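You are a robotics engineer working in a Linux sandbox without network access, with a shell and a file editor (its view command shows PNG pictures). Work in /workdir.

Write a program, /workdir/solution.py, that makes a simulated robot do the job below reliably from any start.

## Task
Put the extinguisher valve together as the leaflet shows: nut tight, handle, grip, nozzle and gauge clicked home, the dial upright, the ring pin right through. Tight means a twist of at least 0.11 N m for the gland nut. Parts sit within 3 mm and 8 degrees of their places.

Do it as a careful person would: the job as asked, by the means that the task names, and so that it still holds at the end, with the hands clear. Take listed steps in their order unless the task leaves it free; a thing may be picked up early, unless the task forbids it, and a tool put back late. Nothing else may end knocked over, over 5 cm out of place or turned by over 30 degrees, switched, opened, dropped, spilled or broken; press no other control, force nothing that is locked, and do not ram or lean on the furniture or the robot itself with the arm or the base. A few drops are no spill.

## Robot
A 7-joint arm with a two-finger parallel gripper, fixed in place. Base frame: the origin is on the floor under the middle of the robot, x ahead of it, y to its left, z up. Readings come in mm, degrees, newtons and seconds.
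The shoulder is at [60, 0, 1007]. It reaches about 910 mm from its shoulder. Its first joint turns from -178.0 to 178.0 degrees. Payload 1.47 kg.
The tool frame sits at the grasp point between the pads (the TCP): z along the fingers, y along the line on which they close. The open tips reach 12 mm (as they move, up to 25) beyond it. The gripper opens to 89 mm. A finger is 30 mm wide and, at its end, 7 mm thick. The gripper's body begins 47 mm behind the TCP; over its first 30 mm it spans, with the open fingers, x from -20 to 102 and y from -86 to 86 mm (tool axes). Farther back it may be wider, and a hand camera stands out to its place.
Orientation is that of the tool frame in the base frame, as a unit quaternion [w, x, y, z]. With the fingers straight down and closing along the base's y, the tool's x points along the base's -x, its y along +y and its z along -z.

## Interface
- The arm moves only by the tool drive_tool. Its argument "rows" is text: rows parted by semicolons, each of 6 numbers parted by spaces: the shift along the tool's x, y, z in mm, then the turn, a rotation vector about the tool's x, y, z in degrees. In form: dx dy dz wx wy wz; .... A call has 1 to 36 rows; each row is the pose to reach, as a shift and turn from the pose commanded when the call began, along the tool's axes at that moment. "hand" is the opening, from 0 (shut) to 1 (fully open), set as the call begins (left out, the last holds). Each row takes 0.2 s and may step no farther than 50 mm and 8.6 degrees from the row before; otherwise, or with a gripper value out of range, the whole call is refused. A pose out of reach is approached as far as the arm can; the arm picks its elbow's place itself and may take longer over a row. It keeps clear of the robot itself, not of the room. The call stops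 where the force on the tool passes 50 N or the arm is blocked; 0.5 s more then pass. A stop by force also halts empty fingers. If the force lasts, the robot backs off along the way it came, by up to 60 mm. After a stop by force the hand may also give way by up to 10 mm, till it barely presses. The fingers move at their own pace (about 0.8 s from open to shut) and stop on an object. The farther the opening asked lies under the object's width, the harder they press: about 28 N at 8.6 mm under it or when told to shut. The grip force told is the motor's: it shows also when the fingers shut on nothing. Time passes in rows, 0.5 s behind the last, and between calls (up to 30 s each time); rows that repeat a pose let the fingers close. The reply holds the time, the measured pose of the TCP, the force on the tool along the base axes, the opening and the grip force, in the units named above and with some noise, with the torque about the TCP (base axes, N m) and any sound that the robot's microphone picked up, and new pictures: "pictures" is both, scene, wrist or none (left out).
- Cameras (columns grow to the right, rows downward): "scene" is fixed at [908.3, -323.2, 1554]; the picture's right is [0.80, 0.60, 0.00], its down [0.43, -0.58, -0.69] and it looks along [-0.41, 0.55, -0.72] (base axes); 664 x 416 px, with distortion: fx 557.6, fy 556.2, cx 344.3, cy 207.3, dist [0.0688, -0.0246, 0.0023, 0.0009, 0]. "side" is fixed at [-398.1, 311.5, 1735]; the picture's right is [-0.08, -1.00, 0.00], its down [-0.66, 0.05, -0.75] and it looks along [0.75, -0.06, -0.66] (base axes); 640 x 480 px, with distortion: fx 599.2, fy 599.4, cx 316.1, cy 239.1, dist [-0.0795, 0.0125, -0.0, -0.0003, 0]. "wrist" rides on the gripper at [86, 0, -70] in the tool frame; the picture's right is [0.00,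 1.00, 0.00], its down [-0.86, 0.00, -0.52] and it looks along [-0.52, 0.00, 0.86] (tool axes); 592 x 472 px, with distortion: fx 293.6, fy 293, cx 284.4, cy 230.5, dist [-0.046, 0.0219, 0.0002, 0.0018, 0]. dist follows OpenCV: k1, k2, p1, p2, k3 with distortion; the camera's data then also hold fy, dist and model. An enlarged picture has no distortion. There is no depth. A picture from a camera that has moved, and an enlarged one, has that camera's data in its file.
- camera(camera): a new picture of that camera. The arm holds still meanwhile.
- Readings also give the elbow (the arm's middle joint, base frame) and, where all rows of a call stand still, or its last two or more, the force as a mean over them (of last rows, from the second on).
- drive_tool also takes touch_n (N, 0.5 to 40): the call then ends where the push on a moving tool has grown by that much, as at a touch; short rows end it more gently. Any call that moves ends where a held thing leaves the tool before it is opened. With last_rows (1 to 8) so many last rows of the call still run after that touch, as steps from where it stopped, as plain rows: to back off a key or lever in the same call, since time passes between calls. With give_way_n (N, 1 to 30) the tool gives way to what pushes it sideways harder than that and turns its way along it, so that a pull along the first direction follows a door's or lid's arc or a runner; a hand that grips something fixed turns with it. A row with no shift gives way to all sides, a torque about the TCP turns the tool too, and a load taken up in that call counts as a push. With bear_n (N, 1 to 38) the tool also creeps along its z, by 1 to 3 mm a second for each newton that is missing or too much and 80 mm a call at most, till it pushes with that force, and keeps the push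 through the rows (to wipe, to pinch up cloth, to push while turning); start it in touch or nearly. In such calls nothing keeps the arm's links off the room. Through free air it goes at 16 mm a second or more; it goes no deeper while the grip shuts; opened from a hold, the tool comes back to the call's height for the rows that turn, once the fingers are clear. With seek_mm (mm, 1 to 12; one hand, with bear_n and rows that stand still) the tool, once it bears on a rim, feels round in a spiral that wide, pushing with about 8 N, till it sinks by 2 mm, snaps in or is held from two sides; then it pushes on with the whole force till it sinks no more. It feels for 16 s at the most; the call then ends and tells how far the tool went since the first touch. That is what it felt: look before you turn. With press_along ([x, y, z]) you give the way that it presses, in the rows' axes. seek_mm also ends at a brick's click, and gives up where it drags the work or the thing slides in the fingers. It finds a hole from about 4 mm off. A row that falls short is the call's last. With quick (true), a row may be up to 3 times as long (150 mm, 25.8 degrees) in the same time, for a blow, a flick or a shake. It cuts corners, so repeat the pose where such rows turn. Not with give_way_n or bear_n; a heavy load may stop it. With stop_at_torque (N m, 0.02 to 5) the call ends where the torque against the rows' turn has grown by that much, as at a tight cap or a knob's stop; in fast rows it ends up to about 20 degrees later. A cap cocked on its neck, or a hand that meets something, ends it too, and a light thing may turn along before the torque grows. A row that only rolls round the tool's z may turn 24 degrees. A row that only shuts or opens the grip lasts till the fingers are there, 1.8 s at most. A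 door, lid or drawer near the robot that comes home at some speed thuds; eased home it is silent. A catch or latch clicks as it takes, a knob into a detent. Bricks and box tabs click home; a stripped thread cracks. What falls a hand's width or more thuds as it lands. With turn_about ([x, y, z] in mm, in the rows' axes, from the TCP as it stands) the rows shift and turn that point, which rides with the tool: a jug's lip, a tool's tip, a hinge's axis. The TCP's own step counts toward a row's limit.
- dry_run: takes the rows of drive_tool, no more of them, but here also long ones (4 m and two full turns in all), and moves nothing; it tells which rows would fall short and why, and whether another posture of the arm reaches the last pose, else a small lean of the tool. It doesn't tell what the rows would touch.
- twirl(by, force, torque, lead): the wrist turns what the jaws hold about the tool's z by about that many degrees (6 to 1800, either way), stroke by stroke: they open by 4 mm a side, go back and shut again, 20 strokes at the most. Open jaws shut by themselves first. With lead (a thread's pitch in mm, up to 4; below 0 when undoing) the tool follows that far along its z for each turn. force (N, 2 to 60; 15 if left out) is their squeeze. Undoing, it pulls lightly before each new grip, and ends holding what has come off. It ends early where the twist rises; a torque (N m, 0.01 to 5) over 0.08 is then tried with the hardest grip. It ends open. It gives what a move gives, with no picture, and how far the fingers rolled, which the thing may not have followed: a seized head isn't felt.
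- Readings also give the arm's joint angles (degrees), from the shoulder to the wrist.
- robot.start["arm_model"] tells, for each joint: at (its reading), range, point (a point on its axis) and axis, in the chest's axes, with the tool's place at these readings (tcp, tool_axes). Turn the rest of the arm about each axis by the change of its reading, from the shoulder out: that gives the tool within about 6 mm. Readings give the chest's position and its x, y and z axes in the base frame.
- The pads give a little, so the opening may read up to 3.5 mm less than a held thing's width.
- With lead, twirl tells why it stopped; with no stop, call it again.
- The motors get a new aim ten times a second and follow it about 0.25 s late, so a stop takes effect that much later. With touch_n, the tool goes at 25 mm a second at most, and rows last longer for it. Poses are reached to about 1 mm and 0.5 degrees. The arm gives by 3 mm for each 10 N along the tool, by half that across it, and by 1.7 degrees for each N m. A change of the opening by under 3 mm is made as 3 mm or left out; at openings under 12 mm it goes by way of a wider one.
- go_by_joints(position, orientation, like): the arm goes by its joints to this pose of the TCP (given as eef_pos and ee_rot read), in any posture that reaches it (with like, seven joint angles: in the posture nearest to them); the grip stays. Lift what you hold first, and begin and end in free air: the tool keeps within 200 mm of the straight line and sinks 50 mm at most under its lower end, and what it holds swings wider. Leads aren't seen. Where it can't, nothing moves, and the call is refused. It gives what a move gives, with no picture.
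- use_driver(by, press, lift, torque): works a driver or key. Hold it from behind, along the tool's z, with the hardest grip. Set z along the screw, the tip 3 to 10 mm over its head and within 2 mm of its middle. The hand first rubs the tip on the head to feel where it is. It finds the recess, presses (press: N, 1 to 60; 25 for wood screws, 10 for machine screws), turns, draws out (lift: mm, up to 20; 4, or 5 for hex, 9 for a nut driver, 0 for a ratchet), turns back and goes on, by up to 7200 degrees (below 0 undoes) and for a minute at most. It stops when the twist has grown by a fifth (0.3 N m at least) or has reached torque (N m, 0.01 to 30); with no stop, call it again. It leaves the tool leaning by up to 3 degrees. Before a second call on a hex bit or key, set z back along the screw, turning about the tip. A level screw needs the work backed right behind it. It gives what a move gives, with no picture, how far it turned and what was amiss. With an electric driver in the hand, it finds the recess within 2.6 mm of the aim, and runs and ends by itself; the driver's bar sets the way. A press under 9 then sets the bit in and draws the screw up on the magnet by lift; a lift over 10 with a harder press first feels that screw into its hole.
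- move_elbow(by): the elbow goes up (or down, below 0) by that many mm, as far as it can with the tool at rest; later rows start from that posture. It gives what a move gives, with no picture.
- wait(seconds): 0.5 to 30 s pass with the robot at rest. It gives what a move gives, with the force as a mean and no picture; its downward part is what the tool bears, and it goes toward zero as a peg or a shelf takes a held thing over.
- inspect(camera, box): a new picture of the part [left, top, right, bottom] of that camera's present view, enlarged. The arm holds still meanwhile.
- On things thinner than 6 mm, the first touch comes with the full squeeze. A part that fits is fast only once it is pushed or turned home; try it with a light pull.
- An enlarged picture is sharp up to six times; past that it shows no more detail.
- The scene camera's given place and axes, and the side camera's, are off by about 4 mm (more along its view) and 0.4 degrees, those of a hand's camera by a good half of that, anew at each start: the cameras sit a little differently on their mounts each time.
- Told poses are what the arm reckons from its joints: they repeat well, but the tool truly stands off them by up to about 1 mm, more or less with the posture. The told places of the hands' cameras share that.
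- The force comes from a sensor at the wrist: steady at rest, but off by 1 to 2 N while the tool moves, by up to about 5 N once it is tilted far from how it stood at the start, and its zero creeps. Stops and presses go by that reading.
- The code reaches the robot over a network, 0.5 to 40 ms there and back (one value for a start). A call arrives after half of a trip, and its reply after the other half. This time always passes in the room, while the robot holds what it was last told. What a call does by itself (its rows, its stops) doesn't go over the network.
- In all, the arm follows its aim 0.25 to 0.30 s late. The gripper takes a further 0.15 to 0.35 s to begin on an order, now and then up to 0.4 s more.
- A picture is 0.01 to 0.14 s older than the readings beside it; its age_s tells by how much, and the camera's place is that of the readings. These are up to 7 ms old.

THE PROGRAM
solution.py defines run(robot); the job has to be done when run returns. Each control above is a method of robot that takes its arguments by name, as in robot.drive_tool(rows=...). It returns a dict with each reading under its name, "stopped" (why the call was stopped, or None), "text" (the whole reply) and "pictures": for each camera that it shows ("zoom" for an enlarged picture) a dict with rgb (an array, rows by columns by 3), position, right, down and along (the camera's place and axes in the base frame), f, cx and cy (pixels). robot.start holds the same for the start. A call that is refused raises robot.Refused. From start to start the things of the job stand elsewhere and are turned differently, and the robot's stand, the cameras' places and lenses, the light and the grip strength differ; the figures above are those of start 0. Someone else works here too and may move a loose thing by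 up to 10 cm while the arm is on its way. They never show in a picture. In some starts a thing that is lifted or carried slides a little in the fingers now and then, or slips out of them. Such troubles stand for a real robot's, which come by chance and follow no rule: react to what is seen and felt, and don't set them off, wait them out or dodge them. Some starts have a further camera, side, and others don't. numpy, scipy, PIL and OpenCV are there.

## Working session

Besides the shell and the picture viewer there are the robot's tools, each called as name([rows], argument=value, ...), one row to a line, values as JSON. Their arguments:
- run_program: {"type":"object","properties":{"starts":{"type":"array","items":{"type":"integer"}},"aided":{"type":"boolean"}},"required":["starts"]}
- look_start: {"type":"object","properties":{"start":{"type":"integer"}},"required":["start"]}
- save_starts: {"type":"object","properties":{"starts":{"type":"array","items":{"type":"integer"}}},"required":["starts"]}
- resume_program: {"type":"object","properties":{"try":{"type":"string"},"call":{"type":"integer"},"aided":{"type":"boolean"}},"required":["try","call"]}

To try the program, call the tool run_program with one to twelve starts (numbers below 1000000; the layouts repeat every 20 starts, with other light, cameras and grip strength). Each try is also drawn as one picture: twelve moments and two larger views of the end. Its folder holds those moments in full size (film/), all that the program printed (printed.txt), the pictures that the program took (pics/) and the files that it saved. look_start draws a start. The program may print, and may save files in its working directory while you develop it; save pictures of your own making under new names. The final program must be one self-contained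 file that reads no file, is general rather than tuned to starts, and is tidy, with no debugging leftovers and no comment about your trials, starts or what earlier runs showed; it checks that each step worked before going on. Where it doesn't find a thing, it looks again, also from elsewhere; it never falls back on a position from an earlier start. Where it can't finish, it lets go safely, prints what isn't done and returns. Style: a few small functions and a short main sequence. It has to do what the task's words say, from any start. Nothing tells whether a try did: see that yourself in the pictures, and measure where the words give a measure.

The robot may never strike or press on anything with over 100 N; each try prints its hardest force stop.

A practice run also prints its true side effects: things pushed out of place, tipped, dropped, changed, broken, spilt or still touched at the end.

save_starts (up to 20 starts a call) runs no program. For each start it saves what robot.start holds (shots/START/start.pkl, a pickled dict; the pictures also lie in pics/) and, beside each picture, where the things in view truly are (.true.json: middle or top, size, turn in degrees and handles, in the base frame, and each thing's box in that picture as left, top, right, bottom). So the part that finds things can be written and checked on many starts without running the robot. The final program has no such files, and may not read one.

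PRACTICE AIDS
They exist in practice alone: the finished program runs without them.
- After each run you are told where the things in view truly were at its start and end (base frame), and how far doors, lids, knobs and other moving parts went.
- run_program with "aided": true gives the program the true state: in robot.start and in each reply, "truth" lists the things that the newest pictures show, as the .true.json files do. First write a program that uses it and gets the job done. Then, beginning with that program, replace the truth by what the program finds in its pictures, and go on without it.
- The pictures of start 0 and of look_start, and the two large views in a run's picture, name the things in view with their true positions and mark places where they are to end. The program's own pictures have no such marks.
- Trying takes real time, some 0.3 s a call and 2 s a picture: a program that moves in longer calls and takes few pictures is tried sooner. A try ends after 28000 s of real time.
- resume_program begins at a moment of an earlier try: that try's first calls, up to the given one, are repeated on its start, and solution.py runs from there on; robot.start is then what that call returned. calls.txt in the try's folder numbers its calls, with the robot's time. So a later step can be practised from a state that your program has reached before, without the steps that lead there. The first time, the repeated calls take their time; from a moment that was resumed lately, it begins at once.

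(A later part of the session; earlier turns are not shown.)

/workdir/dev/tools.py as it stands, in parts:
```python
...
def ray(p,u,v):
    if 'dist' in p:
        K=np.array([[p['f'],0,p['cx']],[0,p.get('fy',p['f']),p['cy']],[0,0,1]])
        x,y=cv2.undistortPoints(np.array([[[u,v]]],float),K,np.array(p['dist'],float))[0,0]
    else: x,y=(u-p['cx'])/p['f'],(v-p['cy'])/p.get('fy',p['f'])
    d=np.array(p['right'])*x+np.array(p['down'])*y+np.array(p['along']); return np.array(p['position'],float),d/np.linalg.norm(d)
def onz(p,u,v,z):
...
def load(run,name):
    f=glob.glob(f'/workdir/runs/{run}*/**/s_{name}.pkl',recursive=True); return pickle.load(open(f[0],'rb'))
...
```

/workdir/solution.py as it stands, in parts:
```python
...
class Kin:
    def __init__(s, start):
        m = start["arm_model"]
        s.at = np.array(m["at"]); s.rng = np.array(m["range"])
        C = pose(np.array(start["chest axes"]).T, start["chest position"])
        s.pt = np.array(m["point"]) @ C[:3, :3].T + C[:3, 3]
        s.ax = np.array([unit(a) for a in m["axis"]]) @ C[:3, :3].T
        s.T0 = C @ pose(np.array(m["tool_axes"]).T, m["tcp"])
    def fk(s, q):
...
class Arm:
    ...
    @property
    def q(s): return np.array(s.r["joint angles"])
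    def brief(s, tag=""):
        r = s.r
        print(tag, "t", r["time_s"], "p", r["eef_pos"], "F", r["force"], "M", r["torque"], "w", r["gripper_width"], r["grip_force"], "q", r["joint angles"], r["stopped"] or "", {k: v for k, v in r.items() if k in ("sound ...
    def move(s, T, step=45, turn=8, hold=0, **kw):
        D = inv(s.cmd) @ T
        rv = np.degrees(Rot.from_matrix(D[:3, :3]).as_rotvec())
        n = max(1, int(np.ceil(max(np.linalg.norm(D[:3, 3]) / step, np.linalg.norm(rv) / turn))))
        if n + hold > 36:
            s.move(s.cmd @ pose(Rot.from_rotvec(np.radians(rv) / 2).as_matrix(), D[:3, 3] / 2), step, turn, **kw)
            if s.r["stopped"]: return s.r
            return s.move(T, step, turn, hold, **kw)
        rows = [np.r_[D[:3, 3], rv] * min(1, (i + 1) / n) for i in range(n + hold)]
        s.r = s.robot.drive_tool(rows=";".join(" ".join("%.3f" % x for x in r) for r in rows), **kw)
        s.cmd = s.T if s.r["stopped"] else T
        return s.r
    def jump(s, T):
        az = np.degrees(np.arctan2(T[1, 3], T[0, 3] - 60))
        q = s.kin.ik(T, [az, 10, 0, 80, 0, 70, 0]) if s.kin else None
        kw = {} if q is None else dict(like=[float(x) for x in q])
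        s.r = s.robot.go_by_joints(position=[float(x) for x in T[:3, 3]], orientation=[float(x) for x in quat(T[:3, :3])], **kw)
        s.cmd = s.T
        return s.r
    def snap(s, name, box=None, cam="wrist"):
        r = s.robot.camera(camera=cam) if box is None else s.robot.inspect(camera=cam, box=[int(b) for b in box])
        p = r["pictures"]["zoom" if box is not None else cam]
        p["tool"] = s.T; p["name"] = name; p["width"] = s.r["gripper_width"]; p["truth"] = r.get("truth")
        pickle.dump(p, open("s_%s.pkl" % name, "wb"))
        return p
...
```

View /workdir/v/a.png

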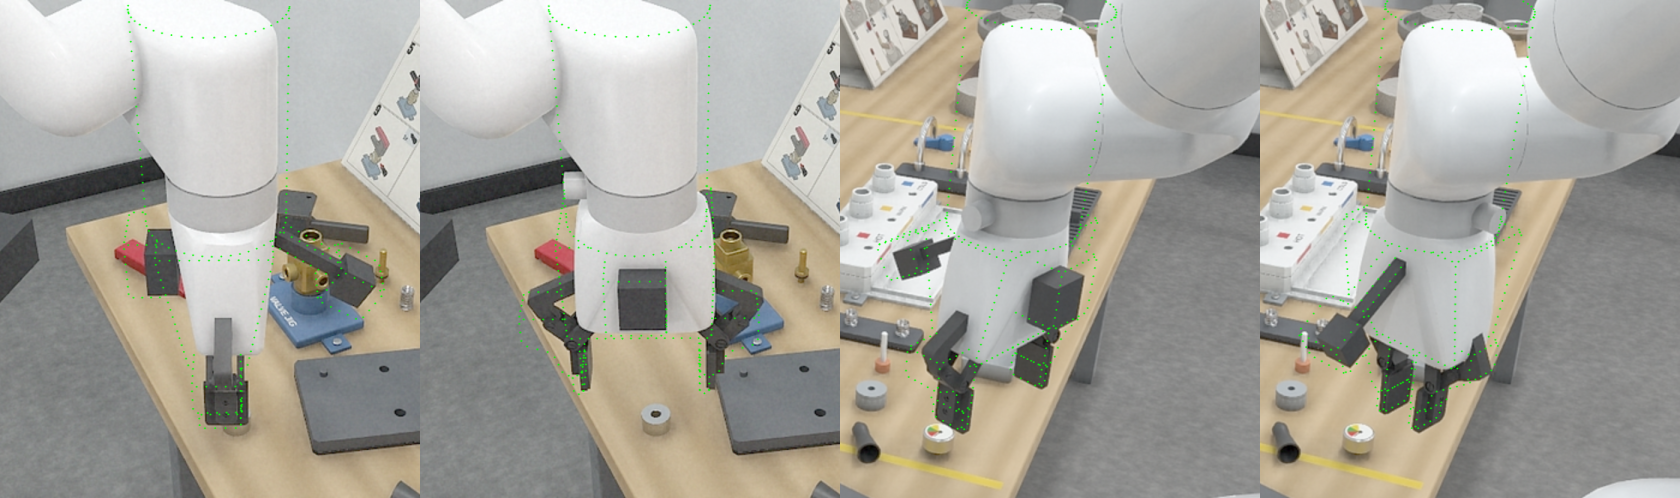

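```bash
mkdir -p /workdir/src; cd /workdir; cat > src/1_geometry.py <<'EOF'
"""Assemble the extinguisher valve in the leaflet's order.

Every thing is a small solid model, found by matching its edges in pictures of the wrist camera.
Grasps are chosen by checking the hand against those models and against the arm's reach.
Lengths are in mm, angles in degrees, poses are 4 x 4 matrices in the robot's base frame.
"""
from dataclasses import dataclass, field
from functools import cached_property, lru_cache
from itertools import combinations, product

import cv2
import numpy as np
from scipy.spatial import ConvexHull
from scipy.spatial.transform import Rotation

X, Y, Z = np.eye(3)
SAME = np.eye(4)


class Trouble(Exception):
    """A step did not work out."""


# ---------------------------------------------------------------- poses

def norm(v):
    return np.linalg.norm(v, axis=-1)


def unit(v):
    return np.asarray(v, float) / (norm(v)[..., None] + 1e-12)


def pose(R=np.eye(3), p=(0, 0, 0)):
    return np.vstack([np.column_stack([R, p]), [0, 0, 0, 1.]])


def shift(v):
    return pose(p=v)


def nudge(d):
    """Pose from a shift and a rotation vector."""
    return pose(Rotation.from_rotvec(d[3:], degrees=True).as_matrix(), d[:3])


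def twist(T):
    """Shift and rotation vector of a pose."""
    return np.r_[T[:3, 3], Rotation.from_matrix(T[:3, :3]).as_rotvec(degrees=True)]


def turn(axis, angle):
    return nudge(np.r_[0, 0, 0, unit(axis) * angle])


def frame(z, x, p=(0, 0, 0)):
    z = unit(z)
    y = unit(np.cross(z, x))
    return pose(np.column_stack([np.cross(y, z), y, z]), p)


def inv(T):
    return pose(T[:3, :3].T, -T[:3, :3].T @ T[:3, 3])


def apply(T, points):
    return np.asarray(points) @ T[:3, :3].T + T[:3, 3]


def heading(azimuth, elevation=0):
    a, e = np.radians([azimuth, elevation])
    return np.array([np.cos(a) * np.cos(e), np.sin(a) * np.cos(e), np.sin(e)])


def angle(a, b):
    return np.degrees(np.arccos(np.clip(np.dot(unit(a), unit(b)), -1, 1)))


def spins(step, end=360):
    return [turn(Z, a) for a in np.arange(0, end, step)]


def around(axis, count):
    F = frame(axis, np.eye(3)[np.argmin(np.abs(axis))])
    a = (np.arange(count) + .5) * 2 * np.pi / count
    return np.outer(np.cos(a), F[:3, 0]) + np.outer(np.sin(a), F[:3, 1])


def grid(xs, ys, z=0.):
    return np.array([(x, y, z) for x in xs for y in ys], float)


# ---------------------------------------------------------------- solid models

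def rect(x0, x1, y0, y1, bevel=0):
    if not bevel:
        return [(x0, y0), (x1, y0), (x1, y1), (x0, y1)]
    return [(x0 + bevel, y0), (x1 - bevel, y0), (x1, y0 + bevel), (x1, y1 - bevel),
            (x1 - bevel, y1), (x0 + bevel, y1), (x0, y1 - bevel), (x0, y0 + bevel)]


class Shape:
    """Convex solids with the edges and colours that a camera sees of them."""

    def __init__(self, pitch=1.5):
        self.pitch = pitch
        self.edges = np.zeros((0, 8))      # point, tangent, radius of a round outline, its slope
        self.cloud = np.zeros((0, 3))
        self.solids = []
        self.paints = []

    def add(self, points, tangent, radius=0., slope=0.):
        for side in (1, -1) if np.any(radius) else (1,):
            one = side * np.ones(len(points))
            rows = np.column_stack([points, np.broadcast_to(tangent, points.shape), one * radius, one * slope])
            self.edges = np.vstack([self.edges, rows])

    def line(self, a, b, r0=0., r1=0.):
        a, b = np.array(a, float), np.array(b, float)
        count = int(norm(b - a) / self.pitch)
        t = (np.arange(count) + .5) / max(count, 1)
        self.add(a + np.outer(t, b - a), unit(b - a), r0 + t * (r1 - r0), (r1 - r0) / norm(b - a))
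        return self

    def path(self, *points):
        for a, b in zip(points, points[1:]):
            self.line(a, b)
        return self

    def circle(self, centre, axis, radius, tube=0.):
        out = around(axis, max(12, int(2 * np.pi * radius / self.pitch)))
        self.add(centre + radius * out, np.cross(axis, out), tube)
        if tube:
            self.cloud = np.vstack([self.cloud] + [centre + radius * out + tube * d for d in (out, axis, -axis)])
        return self

    def solid(self, bottom, top):
        planes = ConvexHull(np.vstack([bottom, top])).equations
        self.solids.append(planes[np.unique(planes.round(3), axis=0, return_index=True)[1]])
        ends = [(c, np.roll(c, 1, 0)) for c in (bottom, top)] + [(bottom, top)]
        lines = [np.linspace(a, b, int(norm(b - a) / (2.5 * self.pitch)) + 1, endpoint=False)
                 for starts, stops in ends for a, b in zip(starts, stops)]
        self.cloud = np.vstack([self.cloud] + lines)

    def prism(self, outline, low, high, axis=2):
        bottom, top = (np.insert(np.array(outline, float), axis, v, axis=1) for v in (low, high))
        self.solid(bottom, top)
        self.path(*bottom, bottom[0]).path(*top, top[0])
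        for a, b in zip(bottom, top):
            self.line(a, b)
        return self

    def cone(self, z0, r0, z1, r1, rims=(0, 1), origin=(0, 0, 0), axis=Z):
        ends = [(origin + axis * z0, r0), (origin + axis * z1, r1)]
        self.solid(*(c + r * around(axis, 14) for c, r in ends))
        self.line(ends[0][0], ends[1][0], r0, r1)
        for i in rims:
            self.circle(ends[i][0], axis, ends[i][1])
        return self

    def paint(self, colour, points):
        self.paints += [(colour, p) for p in np.array(points, float)]
        return self

    @cached_property
    def planes(self):
        most = max(map(len, self.solids))
        return np.array([np.resize(s, (most, 4)) for s in self.solids], np.float32).transpose(1, 0, 2)

    @cached_property
    def middle(self):
        return (self.cloud.min(0) + self.cloud.max(0)) / 2

    @cached_property
    def radius(self):
        return norm(self.cloud - self.middle).max()

    def heights(self, points):
        """Height of each point over each face: faces x solids x points."""
        return self.planes[..., :3] @ points.T.astype(np.float32) + self.planes[..., 3:]

    def distance(self, points, within):
        near = points[norm(points - self.middle) < self.radius + within]
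        return min(within, self.heights(near).max(0).min()) if len(near) else within

    def hides(self, points, eye, shrink):
        start = self.heights(points) + shrink
        rate = self.heights(eye[None]) + shrink - start
        t = -start / np.where(np.abs(rate) < 1e-6, 1e-6, rate)
        enter = np.maximum(np.where(rate < 0, t, 0).max(0), 0)
        return (enter < np.where(rate >= 0, t, 1).min(0)).any(0)

    def outline(self, eye, most):
        edges = self.edges[np.linspace(0, len(self.edges) - 1, min(most, len(self.edges))).astype(int)]
        side = unit(np.cross(edges[:, 3:6], eye - edges[:, :3]))
        return edges[:, :3] + edges[:, 6:7] * side, edges[:, 3:6] + edges[:, 7:8] * side


def clearance(shape, T, others, within=30.):
    """Least gap between a placed shape and other placed shapes, if under `within`."""
    for other, U in others:
        D = inv(U) @ T
        if norm(apply(D, shape.middle) - other.middle) < shape.radius + other.radius + within:
            within = other.distance(apply(D, shape.cloud), within)
            within = shape.distance(apply(inv(D), other.cloud), within)
    return within


EOF
cat > src/2_models.py <<'EOF'
# ---------------------------------------------------------------- the hand and the things

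FULL_OPENING = 89.
CAMERA = frame([-.5177, 0, .8555], Y, [86, 0, -70])


def tip_reach(opening):
    """How far the finger tips stand beyond the TCP: the fingers swing on links."""
    return np.sqrt(55 ** 2 - (opening / 2 - 8.8) ** 2) - 29.6


@lru_cache(None)
def hand_shape(opening):
    shape, tip, half, elbow = Shape(4), tip_reach(opening), opening / 2, 52 + .385 * opening
    for k in (1, -1):
        shape.prism(rect(k * half, k * (half + 7), tip - 20, tip), -15, 15, 0)
        link = [(half, tip - 20), (half + 13, tip - 20), (half + 20, tip - 42), (elbow, -38), (elbow, -62), (half, -62)]
        shape.prism([(k * y, z) for y, z in link], -16, 16, 0)
    shape.pitch = 10
    shape.prism([(-20, -47), (20, -47), (38, -140), (-38, -140)], -52, 52, 1)
    shape.prism(rect(-62, -25, -130, -85), -20, 20, 1)
    shape.prism([(70, -79), (102, -60), (116, -85), (86, -104)], -18, 18, 1)
    shape.prism([(90, -85), (98, -95), (38, -135), (30, -125)], -6, 6, 1)
    return shape.prism(rect(-50, 50, -50, 50, 29), -290, -140)


def body_shape():
    """The valve body on its jig: x towards the nozzle's port, the gauge's port towards -y."""
    shape = Shape(3).prism(rect(-49.6, 49.6, -39.7, 39.7), 0, 9.8).prism(rect(-71.9, 71.9, -11.9, 11.9), 0, 3.7)
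    shape.pitch = 2
    shape.cone(10, 19, 35, 19, [1]).cone(35, 15.5, 45, 15.5, []).prism(rect(-20, 20, -18, 18, 3), 45, 77)
    shape.prism(rect(-15, 15, -14, 14, 1.5), 76, 87.5).cone(87, 11, 98.3, 11, [1]).circle(98.6 * Z, Z, 8.4)
    for axis, face in ((X, 30), (-Y, 28)):
        shape.cone(17, 9.5, face - .3, 9.5, [1], 60 * Z, axis).circle(60 * Z + (face - 1.4) * axis, axis, 4.8)
    shape.paint("blue", grid((-42, -25, 25, 42), (-15, 0, 15, 32), 10)).paint("blue", grid((-54, 54), (-8, 8), 4))
    return shape.paint("brass", [(0, -17.5, 72), (19.5, 0, 72), (0, 17.5, 60), (-19.5, 0, 60), (13, 0, 88), (-13, 0, 88)])


def holder_shape():
    shape = Shape(4).prism(rect(-55, 55, -85, 85, 4), 0, 17.8).cone(17, 4, 25, 4, [1], (-30, -60, 0))
    for x, y, radius in ((30, 60, 5), (30, 0, 5), (-30, 0, 4.7), (-30, 60, 3)):
        shape.circle(np.array([x, y, 17.8]), Z, radius)
    return shape.paint("dark", grid((-47, 0, 47), (-77, -30, 30, 77), 18))


def spring_shape():
    shape = Shape(1).cone(.5, 6.9, 23.5, 6.9)
    return shape.paint("steel", [6.9 * d + z * Z for z in (5, 12, 19) for d in around(Z, 6)])


def stem_shape():
    shape = Shape(1).cone(0, 4, 9, 4, [0]).cone(9, 7.8, 12.4, 7.8).cone(12.4, 7.9, 16, 7.9, [1])
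    shape.cone(16, 4, 42.7, 4, []).cone(42.7, 4, 44, 2.8, [1])
    return shape.paint("brass", [4 * d + z * Z for z in (22, 30, 38) for d in around(Z, 6)])


def nut_shape():
    shape = Shape(1.2).cone(0, 13.3, 16, 13.3).circle(16 * Z, Z, 4.9)
    return shape.paint("steel", 9 * around(Z, 8) + 16 * Z)


def bonnet_shape():
    """A part of the job next door that looks much like the nut."""
    shape = Shape(1.5).cone(0, 15.5, 18, 15.5).circle(18 * Z, Z, 4.2)
    return shape.paint("steel", 10 * around(Z, 8) + 18 * Z)


def handle_shape():
    shape = Shape(2).prism(rect(-20.9, 25, -18.6, 18.6), 0, 11.8).prism(rect(-89, -20.9, .5, 9.8), -9.4, 9.4, 1)
    cheek = [(-20.9, 11.8), (25, 11.8), (25, 48.3), (19.2, 54), (-15.1, 54), (-20.9, 48.3)]
    for k in (1, -1):
        shape.prism(cheek, 15.8 * k, 18.8 * k, 1).circle(np.array([-12, 18.8 * k, 42]), Y, 3)
        shape.paint("dark", [(x, 18.8 * k, z) for x in (-14, 2, 18) for z in (8, 28, 48)])
        shape.paint("dark", [(x, 9.4 * k, 5) for x in range(-84, -25, 11)])
    shape.paint("dark", grid(range(-84, -25, 11), (0,), 10))
    return shape.cone(-16, 3, 16, 3, [], (20, 0, 46.5), Y)


def grip_shape():
    side = [(-107, 0), (8.6, 0), (8.6, 12), (4.8, 15.8), (-39, 15.8), (-104.6, 9.3), (-107, 5)]
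    shape = Shape(2).prism(side, -13.8, 13.8, 1)
    for y in (-13.8, 13.8):
        shape.path((-3.6, y, 0), (-3.6, y, 3), (3.6, y, 3), (3.6, y, 0))
        shape.paint("red", [(x, y, 5) for x in range(-100, 0, 19)])
    for x in range(-100, 5, 20):
        shape.paint("red", grid((x,), (-9, 9), min(15.8, 19.7 + .1 * x))).paint("red", grid((x,), (-9, 9), 0))
    return shape


def pin_shape():
    shape = Shape(1.2).cone(0, 1.9, 45.3, 1.9, []).circle(59.5 * Z, Y, 12.8, 1.5)
    return shape.paint("yellow", 12.8 * around(Y, 12) + 59.5 * Z)


def gauge_shape():
    """The dial faces +z, with the green field towards +y."""
    shape = Shape(1.2).cone(0, 4.5, 10, 4.5, [0]).cone(10, 15, 23.4, 15).cone(23.4, 15, 24.7, 13.8, [1])
    return shape.paint("steel", 11.5 * around(Z, 8) + 24.7 * Z)


def nozzle_shape():
    shape = Shape(1.2).cone(0, 3.2, 1.2, 4.4, [0]).cone(1.2, 4.4, 9, 4.4, []).cone(9, 8, 19, 8, [0])
    shape.cone(19, 8, 20.8, 6.8, []).cone(20.8, 6.8, 55.2, 11.5, [1])
    return shape.paint("dark", [r * d + z * Z for z, r in ((14, 8), (30, 8.1), (40, 9.4), (50, 10.8)) for d in around(Z, 7)])


BODY, HOLDER, BONNET = body_shape(), holder_shape(), bonnet_shape()
LEAFLET = Shape(12).prism([(0, 0), (200, 0), (165, 275), (150, 275)], -250, 250, 0)
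EOF
cat > src/3_vision.py <<'EOF'


# ---------------------------------------------------------------- pictures

BINS = 8
COLOURS = ("blue", "red", "yellow", "brass", "dark", "steel")


def ramp(x, zero, one):
    return np.clip((x - zero) / (one - zero), 0, 1)


class View:
    """An undistorted picture with its camera's pose and whatever of the hand may hide things in it."""

    def __init__(self, picture, mount=SAME, screens=(), wood=None):
        self.rgb, self.f, self.centre = picture["rgb"], picture["f"], np.array([picture["cx"], picture["cy"]])
        if "dist" in picture:
            K = np.array([[self.f, 0, self.centre[0]], [0, self.f, self.centre[1]], [0, 0, 1]])
            self.rgb = cv2.undistort(self.rgb, K, np.array(picture["dist"], float))
        self.told = frame(picture["along"], picture["right"], picture["position"])
        self.T = self.told @ mount
        self.screens, self.wood = list(screens), wood
        self.size = np.array(self.rgb.shape[1::-1])
        self.cache = {}

    @property
    def eye(self):
        return self.T[:3, 3]

    def project(self, points):
        local = (points - self.eye) @ self.T[:3, :3]
        return self.centre + self.f * local[..., :2] / np.maximum(local[..., 2:], 1), local[..., 2]

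    def covers(self, points, margin=3):
        uv = self.project(points)[0]
        return ((uv > margin) & (uv < self.size - 1 - margin)).all(-1)

    def sees(self, points, others=()):
        seen = self.covers(points)
        for shape, T in [*self.screens, *others]:
            seen[seen] = ~shape.hides(apply(inv(T), points[seen]), apply(inv(T), self.eye), -.7)
        return seen

    def on_plane(self, uv, z):
        ray = self.T[:3, :3] @ np.r_[(uv - self.centre) / self.f, 1]
        return self.eye + ray * (z - self.eye[2]) / ray[2]

    def smooth(self, sigma):
        sigma = max(1., round(2 * sigma) / 2)
        if sigma not in self.cache:
            self.cache[sigma] = cv2.GaussianBlur(np.sqrt(self.rgb + np.float32(8)), (0, 0), sigma)
        return self.cache[sigma]

    def sample(self, uv, sigma):
        uv = uv.astype(np.float32)
        return cv2.remap(self.smooth(sigma), uv[..., 0], uv[..., 1], cv2.INTER_LINEAR, borderMode=cv2.BORDER_REPLICATE)

    @cached_property
    def colours(self):
        """How much each pixel looks like each of COLOURS."""
        r, g, b = (self.smooth(1) ** 2 - 6).transpose(2, 0, 1)
        return np.array([ramp(b / r, 1.25, 1.5), ramp(r / g, 1.5, 1.9), ramp(g / b, 1.6, 2), ramp(g / b, 1.5, 1.9),
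                         ramp(r / b, 1.35, 1.15), ramp(r / b, 1.35, 1.15)], np.float32)

    def evidence(self, slack):
        """Maps of how near an edge of each direction lies, followed by the colour maps."""
        key = "slack", max(1, round(slack))
        if key not in self.cache:
            image = self.smooth(slack / 3)
            gx, gy = (cv2.Sobel(image, -1, *d) * max(1, slack / 3) / 8 for d in ((1, 0), (0, 1)))
            strength = np.sqrt((gx * gx + gy * gy).sum(2))
            direction = np.arctan2(2 * (gx * gy).sum(2), (gx * gx - gy * gy).sum(2))
            disc = cv2.getStructuringElement(cv2.MORPH_ELLIPSE, (2 * (key[1] // 2) + 1,) * 2)
            maps = [ramp(strength, .05, .25) * ramp(np.cos(direction - 2 * np.pi * k / BINS), .5, .9) for k in range(BINS)]
            maps = np.array([cv2.GaussianBlur(cv2.dilate(m.astype(np.float32), disc), (0, 0), slack / 3) for m in maps])
            self.cache[key] = np.concatenate([maps - .5 * np.roll(maps, BINS // 2, 0), self.colours])
        return self.cache[key]


def visible_edges(shape, T, view, most=2000):
    """Points of the edges that the shape turns to the camera, and the edges' normals in the picture."""
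    eye = apply(inv(T), view.eye)
    points, tangents = shape.outline(eye, most)
    front = ~shape.hides(points, eye, .3)
    points, tangents = apply(T, points[front]), tangents[front] @ T[:3, :3].T
    uv, depth = view.project(points)
    along = view.project(points + tangents)[0] - uv
    keep = norm(along) * depth / view.f > .25
    return points[keep], unit(along[keep])[:, ::-1] * [1, -1]


def match_edges(shape, T, view, reach, others):
    """For each visible edge point: its place, its plane's normal, the way to the picture's edge, that edge's strength."""
    points, normals = visible_edges(shape, T, view)
    seen = view.sees(points, others)
    points, normals = points[seen], normals[seen]
    if not len(points):
        return points, points, np.zeros(0), np.zeros(0)
    uv, depth = view.project(points)
    scale = view.f / np.median(depth)
    step = max(reach * scale, 2.5) / 8
    line = uv[:, None] + step * np.arange(-10, 11)[:, None] * normals[:, None]
    aside = max(1.5, .35 * scale) * normals[:, None, ::-1] * [1, -1]
    profile = sum(view.sample(line + k * aside, .7 * step) for k in (-1, 0, 1)) / 3
    slope = norm(profile[:, 2:] - profile[:, :-2]) * max(1, .7 * step) / (2 * step)
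    before, here, after = slope[:, :-2], slope[:, 1:-1], slope[:, 2:]
    peaks = (here > before) & (here >= after)
    best = (peaks * np.sqrt(here) * np.exp(-.7 * (np.arange(-8, 9) / 8) ** 2)).argmax(1)
    a, b, c, found = (v[np.arange(len(best)), best] for v in (before, here, after, peaks))
    offset = step * (best - 8 + np.clip(.5 * (a - c) / np.minimum(a - 2 * b + c, -1e-6), -.5, .5))
    planes = np.column_stack([normals, -(normals * (uv - view.centre)).sum(1) / view.f]) @ view.T[:3, :3].T
    return points, planes, offset * depth / view.f, found * ramp(b, .04, .24)


def motion_rows(points, planes, F):
    """How the points move along the plane normals under small shifts and turns of frame F."""
    n = planes @ F[:3, :3]
    return np.hstack([n, np.radians(np.cross(apply(inv(F), points), n))])


def fit(shape, T, views, play, others=(), axes=None, reaches=(2.5, 1.7, 1.2, .8, .5, .5), mount_play=None):
    """Refine a pose by its edges; `play` is its uncertainty along and about `axes` (else the base's, at its middle).

    With `mount_play` the views' common camera mount is refined too. Returns the pose and the share of edges found.
    """
    F = shift(apply(T, shape.middle)) if axes is None else axes
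    prior = np.diag(.5 / np.maximum(np.r_[play, mount_play or [0] * 6], 1e-3)) ** 2
    start, mounts, x = T, [v.T for v in views], np.zeros(12)
    for reach in reaches:
        matches = [match_edges(shape, T, v, reach, others) for v in views]
        J = np.vstack([np.hstack([motion_rows(*m[:2], F), -motion_rows(*m[:2], v.T)]) for m, v in zip(matches, views)])
        offset, strength = (np.concatenate([m[i] for m in matches]) for i in (2, 3))
        step = np.zeros(12)
        for _ in range(6):
            weight = strength / (1 + ((offset - J @ step) / (reach / 3)) ** 2)
            step = np.linalg.solve(J.T * weight @ J + prior, J.T @ (weight * offset) - prior @ x)
        x += step
        T = F @ nudge(x[:6]) @ inv(F) @ start
        for view, mount in zip(views, mounts):
            view.T = mount @ nudge(x[6:]) if mount_play else mount
    return T, (strength * (np.abs(offset - J @ step) < .4)).sum() / max(len(offset), 20)


def template(shape, T, view):
    """Points of a placed shape and the evidence map in which each should score; edges and colours weigh 2 to 1."""
    points, normals = visible_edges(shape, T, view, 160)
    bins = np.round(np.arctan2(normals[:, 1], normals[:, 0]) * BINS / np.pi).astype(int) % BINS
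    painted = np.array([p for _, p in shape.paints])
    front = ~shape.hides(painted, apply(inv(T), view.eye), .6)
    kinds = np.array([BINS + COLOURS.index(c) for c, _ in shape.paints])[front]
    weights = np.r_[np.full(len(bins), 2 / max(len(bins), 1)), np.full(len(kinds), 1 / max(len(kinds), 1))]
    return np.vstack([points, apply(T, painted[front])]), np.r_[bins, kinds], weights / weights.sum()


def scores(shape, T, spots, views, slack):
    """How well the views show the shape at pose T shifted to each of some close-lying spots."""
    middle, total, weight = spots.mean(0), np.zeros(len(spots)), np.full(len(spots), .05)
    for view in views:
        if not view.covers(middle + T[:3, 3], -60):
            continue
        points, kinds, weights = template(shape, shift(middle) @ T, view)
        maps = view.evidence(slack * view.f / max(view.eye[2] - middle[2], 50) * -view.T[2, 2])
        uv = np.rint(view.project(points + (spots - middle)[:, None])[0]).astype(int)
        inside = ((uv >= 0) & (uv < view.size)).all(2) * weights
        uv = np.clip(uv, 0, view.size - 1)
        total += (maps[kinds, uv[..., 1], uv[..., 0]] * inside).sum(1)
        weight += inside.sum(1)
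    return total / np.maximum(weight, .8)


def search(shape, poses, spots, views, slack, count=4):
    """The best few distinct placements among the poses shifted to the spots, as (score, pose)."""
    found = []
    tiles = np.unique(np.floor((spots[:, :2] - spots[:, :2].min(0)) / 70), axis=0, return_inverse=True)[1].ravel()
    for tile, T in product(range(tiles.max() + 1), poses):
        near = spots[tiles == tile]
        marks = scores(shape, T, near, views, slack)
        found += [(marks[i], shift(near[i]) @ T) for i in np.argsort(-marks)[:8]]
    best = []
    for mark, T in sorted(found, key=lambda f: -f[0]):
        if all(norm(apply(T, shape.middle) - apply(U, shape.middle)) > 12 for _, U in best):
            best.append((mark, T))
            if len(best) == count:
                break
    return best


EOF
cat > src/4_arm.py <<'EOF'
# ---------------------------------------------------------------- the arm

class Chain:
    """The arm's kinematics, for many postures at once."""

    def __init__(self, start):
        model, chest = start["arm_model"], pose(np.array(start["chest axes"]).T, start["chest position"])
        self.zero, (self.low, self.high) = np.array(model["at"]), np.array(model["range"]).T
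        self.points, self.axes = apply(chest, model["point"]), unit(model["axis"]) @ chest[:3, :3].T
        self.tool = chest @ pose(np.array(model["tool_axes"]).T, model["tcp"])
        self.shoulder = self.points[0]

    def forward(self, q):
        """Tool poses, and a point and the direction of each joint's axis."""
        T, (points, axes) = np.tile(SAME, (len(q), 1, 1)), np.zeros((2, len(q), 7, 3))
        turns = Rotation.from_rotvec(((q - self.zero)[..., None] * self.axes).reshape(-1, 3), degrees=True)
        for i, R in enumerate(turns.as_matrix().reshape(-1, 7, 3, 3).swapaxes(0, 1)):
            axes[:, i], points[:, i] = T[:, :3, :3] @ self.axes[i], T[:, :3, :3] @ self.points[i] + T[:, :3, 3]
            T[:, :3, :3] = T[:, :3, :3] @ R
            T[:, :3, 3] = points[:, i] - T[:, :3, :3] @ self.points[i]
        return T @ self.tool, points, axes

    def solve(self, goals, q, rounds=30, wrap=False):
        """Postures near q that reach the goals, and whether each does."""
        goals, q = np.array(goals), np.array(np.broadcast_to(q, (len(goals), 7)), float)
        for _ in range(rounds):
            T, points, axes = self.forward(q)
            off = Rotation.from_matrix(goals[:, :3, :3] @ T[:, :3, :3].swapaxes(1, 2)).as_rotvec()
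            error = np.hstack([(goals[:, :3, 3] - T[:, :3, 3]) / 300, off])
            J = np.concatenate([np.cross(axes, T[:, None, :3, 3] - points) / 300, axes], 2)
            step = np.degrees(J @ np.linalg.solve(J.swapaxes(1, 2) @ J + 1e-3 * np.eye(6), error[..., None]))[..., 0]
            q += step * np.minimum(1, 25 / (np.abs(step).max(1, keepdims=True) + 1e-9))
            if wrap:
                q[:, 6] = (q[:, 6] + 180) % 360 - 180
            q = np.clip(q, self.low, self.high)
        return q, np.abs(error).max(1) < 2e-3

    def strain(self, q):
        """Cost of postures: infinite at the joints' ends, with a low elbow or close to the robot's own column."""
        T, points, _ = self.forward(q)
        room = np.minimum(q - self.low, self.high - q).min(1)
        hand = [T[:, :3, 3], points[:, 4], T[:, :3, :3] @ CAMERA[:3, 3] + T[:, :3, 3], T[:, :3, 3] - 260 * T[:, :3, 2]]
        column = np.min([norm((p - self.shoulder)[:, :2]) for p in hand], 0)
        cost = (q[:, 2] / 70) ** 2 + (q[:, 4] / 120) ** 2 + 2 * ramp(room, 35, 8) + 2 * ramp(q[:, 3], 65, 35)
        good = (room > 8) & (q[:, 3] > 35) & (q[:, 3] < 166) & (column > 165) & (points[:, 3, 2] > self.shoulder[2])
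        return np.where(good, cost + 2 * ramp(column, 240, 165), np.inf)

    def postures(self, goals):
        """The easiest posture for each goal, and its strain."""
        goals = np.array(goals)
        wrist = goals[:, :3, 3] - 250 * goals[:, :3, 2] - self.shoulder
        seeds = np.array([(0, 15, 0, 100, 0, 60, 0), (0, 15, 0, 100, 70, 50, -90), (0, 15, 0, 100, -70, 50, 90),
                          (0, 15, 0, 120, 0, -20, 170)], float)[:, None].repeat(len(goals), 1)
        seeds[..., 0] = np.degrees(np.arctan2(wrist[:, 1], wrist[:, 0]))
        q, reached = self.solve(np.tile(goals, (len(seeds), 1, 1)), seeds.reshape(-1, 7), wrap=True)
        strain = np.where(reached, self.strain(q), np.inf).reshape(len(seeds), -1)
        best = strain.argmin(0), np.arange(len(goals))
        return q.reshape(seeds.shape)[best], strain[best]


class Arm:
    """The robot's controls in terms of base-frame poses."""

    def __init__(self, robot):
        self.robot, self.reading, self.chain = robot, robot.start, Chain(robot.start)
        self.aim, self.mount, self.wood, self.heard = self.T, SAME, None, ""
        self.lens = robot.start["pictures"]["wrist"]

    @property
    def T(self):
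        return pose(Rotation.from_quat(np.roll(self.reading["ee_rot"], -1)).as_matrix(), self.reading["eef_pos"])

    @property
    def q(self):
        return np.array(self.reading["joint angles"])

    @property
    def opening(self):
        return self.reading["gripper_width"]

    @property
    def force(self):
        return np.array(self.reading.get("mean force", self.reading["force"]))

    def call(self, control, **arguments):
        try:
            self.reading = getattr(self.robot, control)(**arguments)
        except self.robot.Refused as refusal:
            raise Trouble(f"{control} was refused: {refusal}") from None
        self.heard += str(self.reading.get("heard", ""))
        return self.reading

    def line(self, T, step=40., rest=0, opening=None, **options):
        """Go straight to T in rows of at most `step`, then stand for `rest` rows. True if nothing stopped it."""
        way = twist(inv(self.aim) @ T)
        count = max(1, int(np.ceil(max(norm(way[:3]) / step, norm(way[3:]) / min(8, step)))))
        if count + rest > 36:
            halfway = self.aim @ nudge(way / 2)
            return self.line(halfway, step, 0, opening, **options) and self.line(T, step, rest, **options)
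        rows = ";".join(" ".join(f"{v:.3f}" for v in way * min(1, (i + 1) / count)) for i in range(count + rest))
        if opening is not None:
            options["hand"] = float(np.clip(opening / FULL_OPENING, 0, 1))
        stopped = self.call("drive_tool", rows=rows, **options)["stopped"]
        self.aim = self.T if stopped else T
        return not stopped

    def fingers(self, opening):
        self.line(self.aim, opening=opening)

    def swing(self, T, q):
        """Go by the joints to pose T in posture q."""
        orientation = np.roll(Rotation.from_matrix(T[:3, :3]).as_quat(), 1)
        self.call("go_by_joints", position=T[:3, 3].tolist(), orientation=orientation.tolist(), like=q.tolist())
        self.aim = self.T

    def picture(self, point, radius):
        """An enlarged wrist picture that takes in a ball about the point."""
        local = apply(inv(self.T @ CAMERA @ self.mount), point)
        size = np.array(self.lens["rgb"].shape[1::-1])
        half = size * np.clip(self.lens["f"] * radius / max(local[2], 1) / size[1], 1 / 12, .49)
        middle = np.array([self.lens["cx"], self.lens["cy"]]) + self.lens["f"] * local[:2] / max(local[2], 1)
        middle = np.clip(middle, half, size - half)
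        reply = self.call("inspect", camera="wrist", box=[int(v) for v in np.r_[middle - half, middle + half]])
        return View(reply["pictures"]["zoom"], self.mount, [(hand_shape(round(self.opening)), self.T)], self.wood)


EOF
cat > dev/build.sh <<'EOF'
#!/bin/bash
# usage: build.sh [extra dev files...]  -> solution.py ; dev/lib.py is the importable copy without extras
cd /workdir; cat src/*.py > dev/lib.py; cat dev/lib.py "$@" > solution.py; python3 -m py_compile solution.py
EOF
chmod +x dev/build.sh; dev/build.sh
cat > dev/t1.py <<'EOF'
import sys,time; sys.path.insert(0,'/workdir/dev')
from tools import *
from lib import *
def blue_spots(view, shoulder, z):
    mask = cv2.morphologyEx((view.colours[0] > .5).astype(np.uint8), cv2.MORPH_CLOSE, np.ones((5, 5)))
    _, _, stats, centres = cv2.connectedComponentsWithStats(mask)
    out=[]
    for st,c in zip(stats[1:],centres[1:]):
        P=view.on_plane(c,z); area=st[4]*(norm(P-view.eye)/view.f)**2/max(.2,unit(view.eye-P)[2])
        if 1500<area<20000 and norm((P-shoulder)[:2])<1000: out.append((P,area))
    return out
for i in range(20):
    s=pickle.load(open(f'shots/{i}/start.pkl','rb'));t=time.time();o=''
    for c in ('scene','side'):
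        v=View(s['pictures'][c]);r=[]
        for P,area in blue_spots(v,np.array([60,0,1007]),760):
            spots=grid(np.arange(-21,22,3),np.arange(-21,22,3))+[P[0],P[1],750]
            m,T=search(BODY,spins(10),spots,[v],4,1)[0];r.append((m,T,area))
        r.sort(key=lambda x:-x[0]);o+=' || '+' '.join('%.2f (%d %d y%d a%d)'%(m,*T[:2,3],twist(T)[5],a) for m,T,a in r[:2])
    print(i,o,'%.1fs'%(time.time()-t))
EOF
python3 dev/t1.py
```

```text
0  || 0.72 (612 284 y-40 a6444) 0.41 (704 780 y119 a4651) || 0.71 (630 285 y-40 a7087) 0.5s
1  || 0.76 (613 210 y-40 a6191) || 0.70 (616 211 y139 a6374) 0.30 (931 283 y-70 a1683) 0.3s
2  || 0.80 (548 144 y139 a7265) 0.29 (782 341 y169 a2005) || 0.76 (541 142 y-40 a7073) 0.48 (874 546 y179 a7438) 0.5s
3  || 0.77 (432 -138 y-90 a6833) 0.44 (894 265 y49 a4820) || 0.77 (439 -133 y-90 a6850) 0.47 (925 -158 y129 a5982) 0.5s
4  || 0.75 (590 -179 y-90 a6215) || 0.75 (583 -190 y-90 a5918) 0.33 (961 -132 y-120 a3351) 0.4s
5  || 0.73 (479 283 y-40 a5841) 0.38 (679 770 y109 a3052) || 0.67 (479 281 y-40 a3869) 0.3s
6  || 0.76 (442 253 y139 a7806) 0.27 (755 339 y-50 a2450) || 0.78 (442 250 y-40 a8129) 0.32 (836 258 y-40 a2398) 0.4s
7  || 0.74 (439 247 y129 a8526) 0.28 (668 429 y119 a2636) || 0.71 (448 246 y-40 a5951) 0.39 (663 639 y-60 a4462) 0.4s
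8  || 0.71 (545 137 y139 a6227) 0.40 (667 688 y109 a4296) || 0.70 (542 142 y-50 a5929) 0.40 (305 -739 y49 a4551) 0.6s
9  || 0.72 (577 248 y139 a6128) || 0.68 (580 247 y129 a6582) 0.2s
10  || 0.72 (437 250 y139 a6724) 0.40 (465 907 y89 a4728) || 0.74 (440 253 y-40 a6861) 0.43 (744 594 y179 a5982) 0.5s
11  || 0.74 (398 281 y129 a7686) 0.53 (827 642 y-170 a6702) || 0.74 (403 282 y-50 a7190) 0.39 (385 831 y109 a5343) 0.5s
12  || 0.73 (507 247 y-50 a6216) 0.41 (624 803 y109 a3958) || 0.67 (509 250 y129 a7120) 0.4s
13  || 0.73 (585 246 y-50 a6994) 0.29 (812 280 y129 a2563) || 0.74 (574 253 y-40 a6083) 0.40 (882 544 y169 a5121) 0.4s
14  || 0.75 (467 280 y129 a7671) 0.30 (795 351 y-70 a2321) || 0.77 (472 285 y-40 a7173) 0.47 (921 532 y169 a7439) 0.5s
15  || 0.75 (508 250 y-50 a6187) 0.41 (567 854 y109 a4095) || 0.74 (509 247 y-40 a5650) 0.37 (704 639 y-60 a4032) 0.5s
16  || 0.78 (143 537 y179 a7276) 0.29 (225 783 y119 a2821) || 0.80 (134 538 y0 a7226) 0.26 (259 780 y9 a1777) 0.4s
17  || 0.74 (462 213 y139 a6544) 0.46 (542 786 y109 a5158) || 0.76 (479 210 y-40 a6642) 0.39 (743 561 y179 a5675) 0.5s
18  || 0.76 (440 -242 y-90 a5810) 0.40 (836 -205 y-110 a4544) || 0.77 (431 -244 y-90 a6331) 0.38 (868 -8 y49 a4279) 0.5s
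19  || 0.72 (543 275 y139 a5453) 0.39 (710 772 y109 a2972) || 0.75 (546 281 y-50 a5466) 0.39 (880 583 y169 a4136) 0.4s
```

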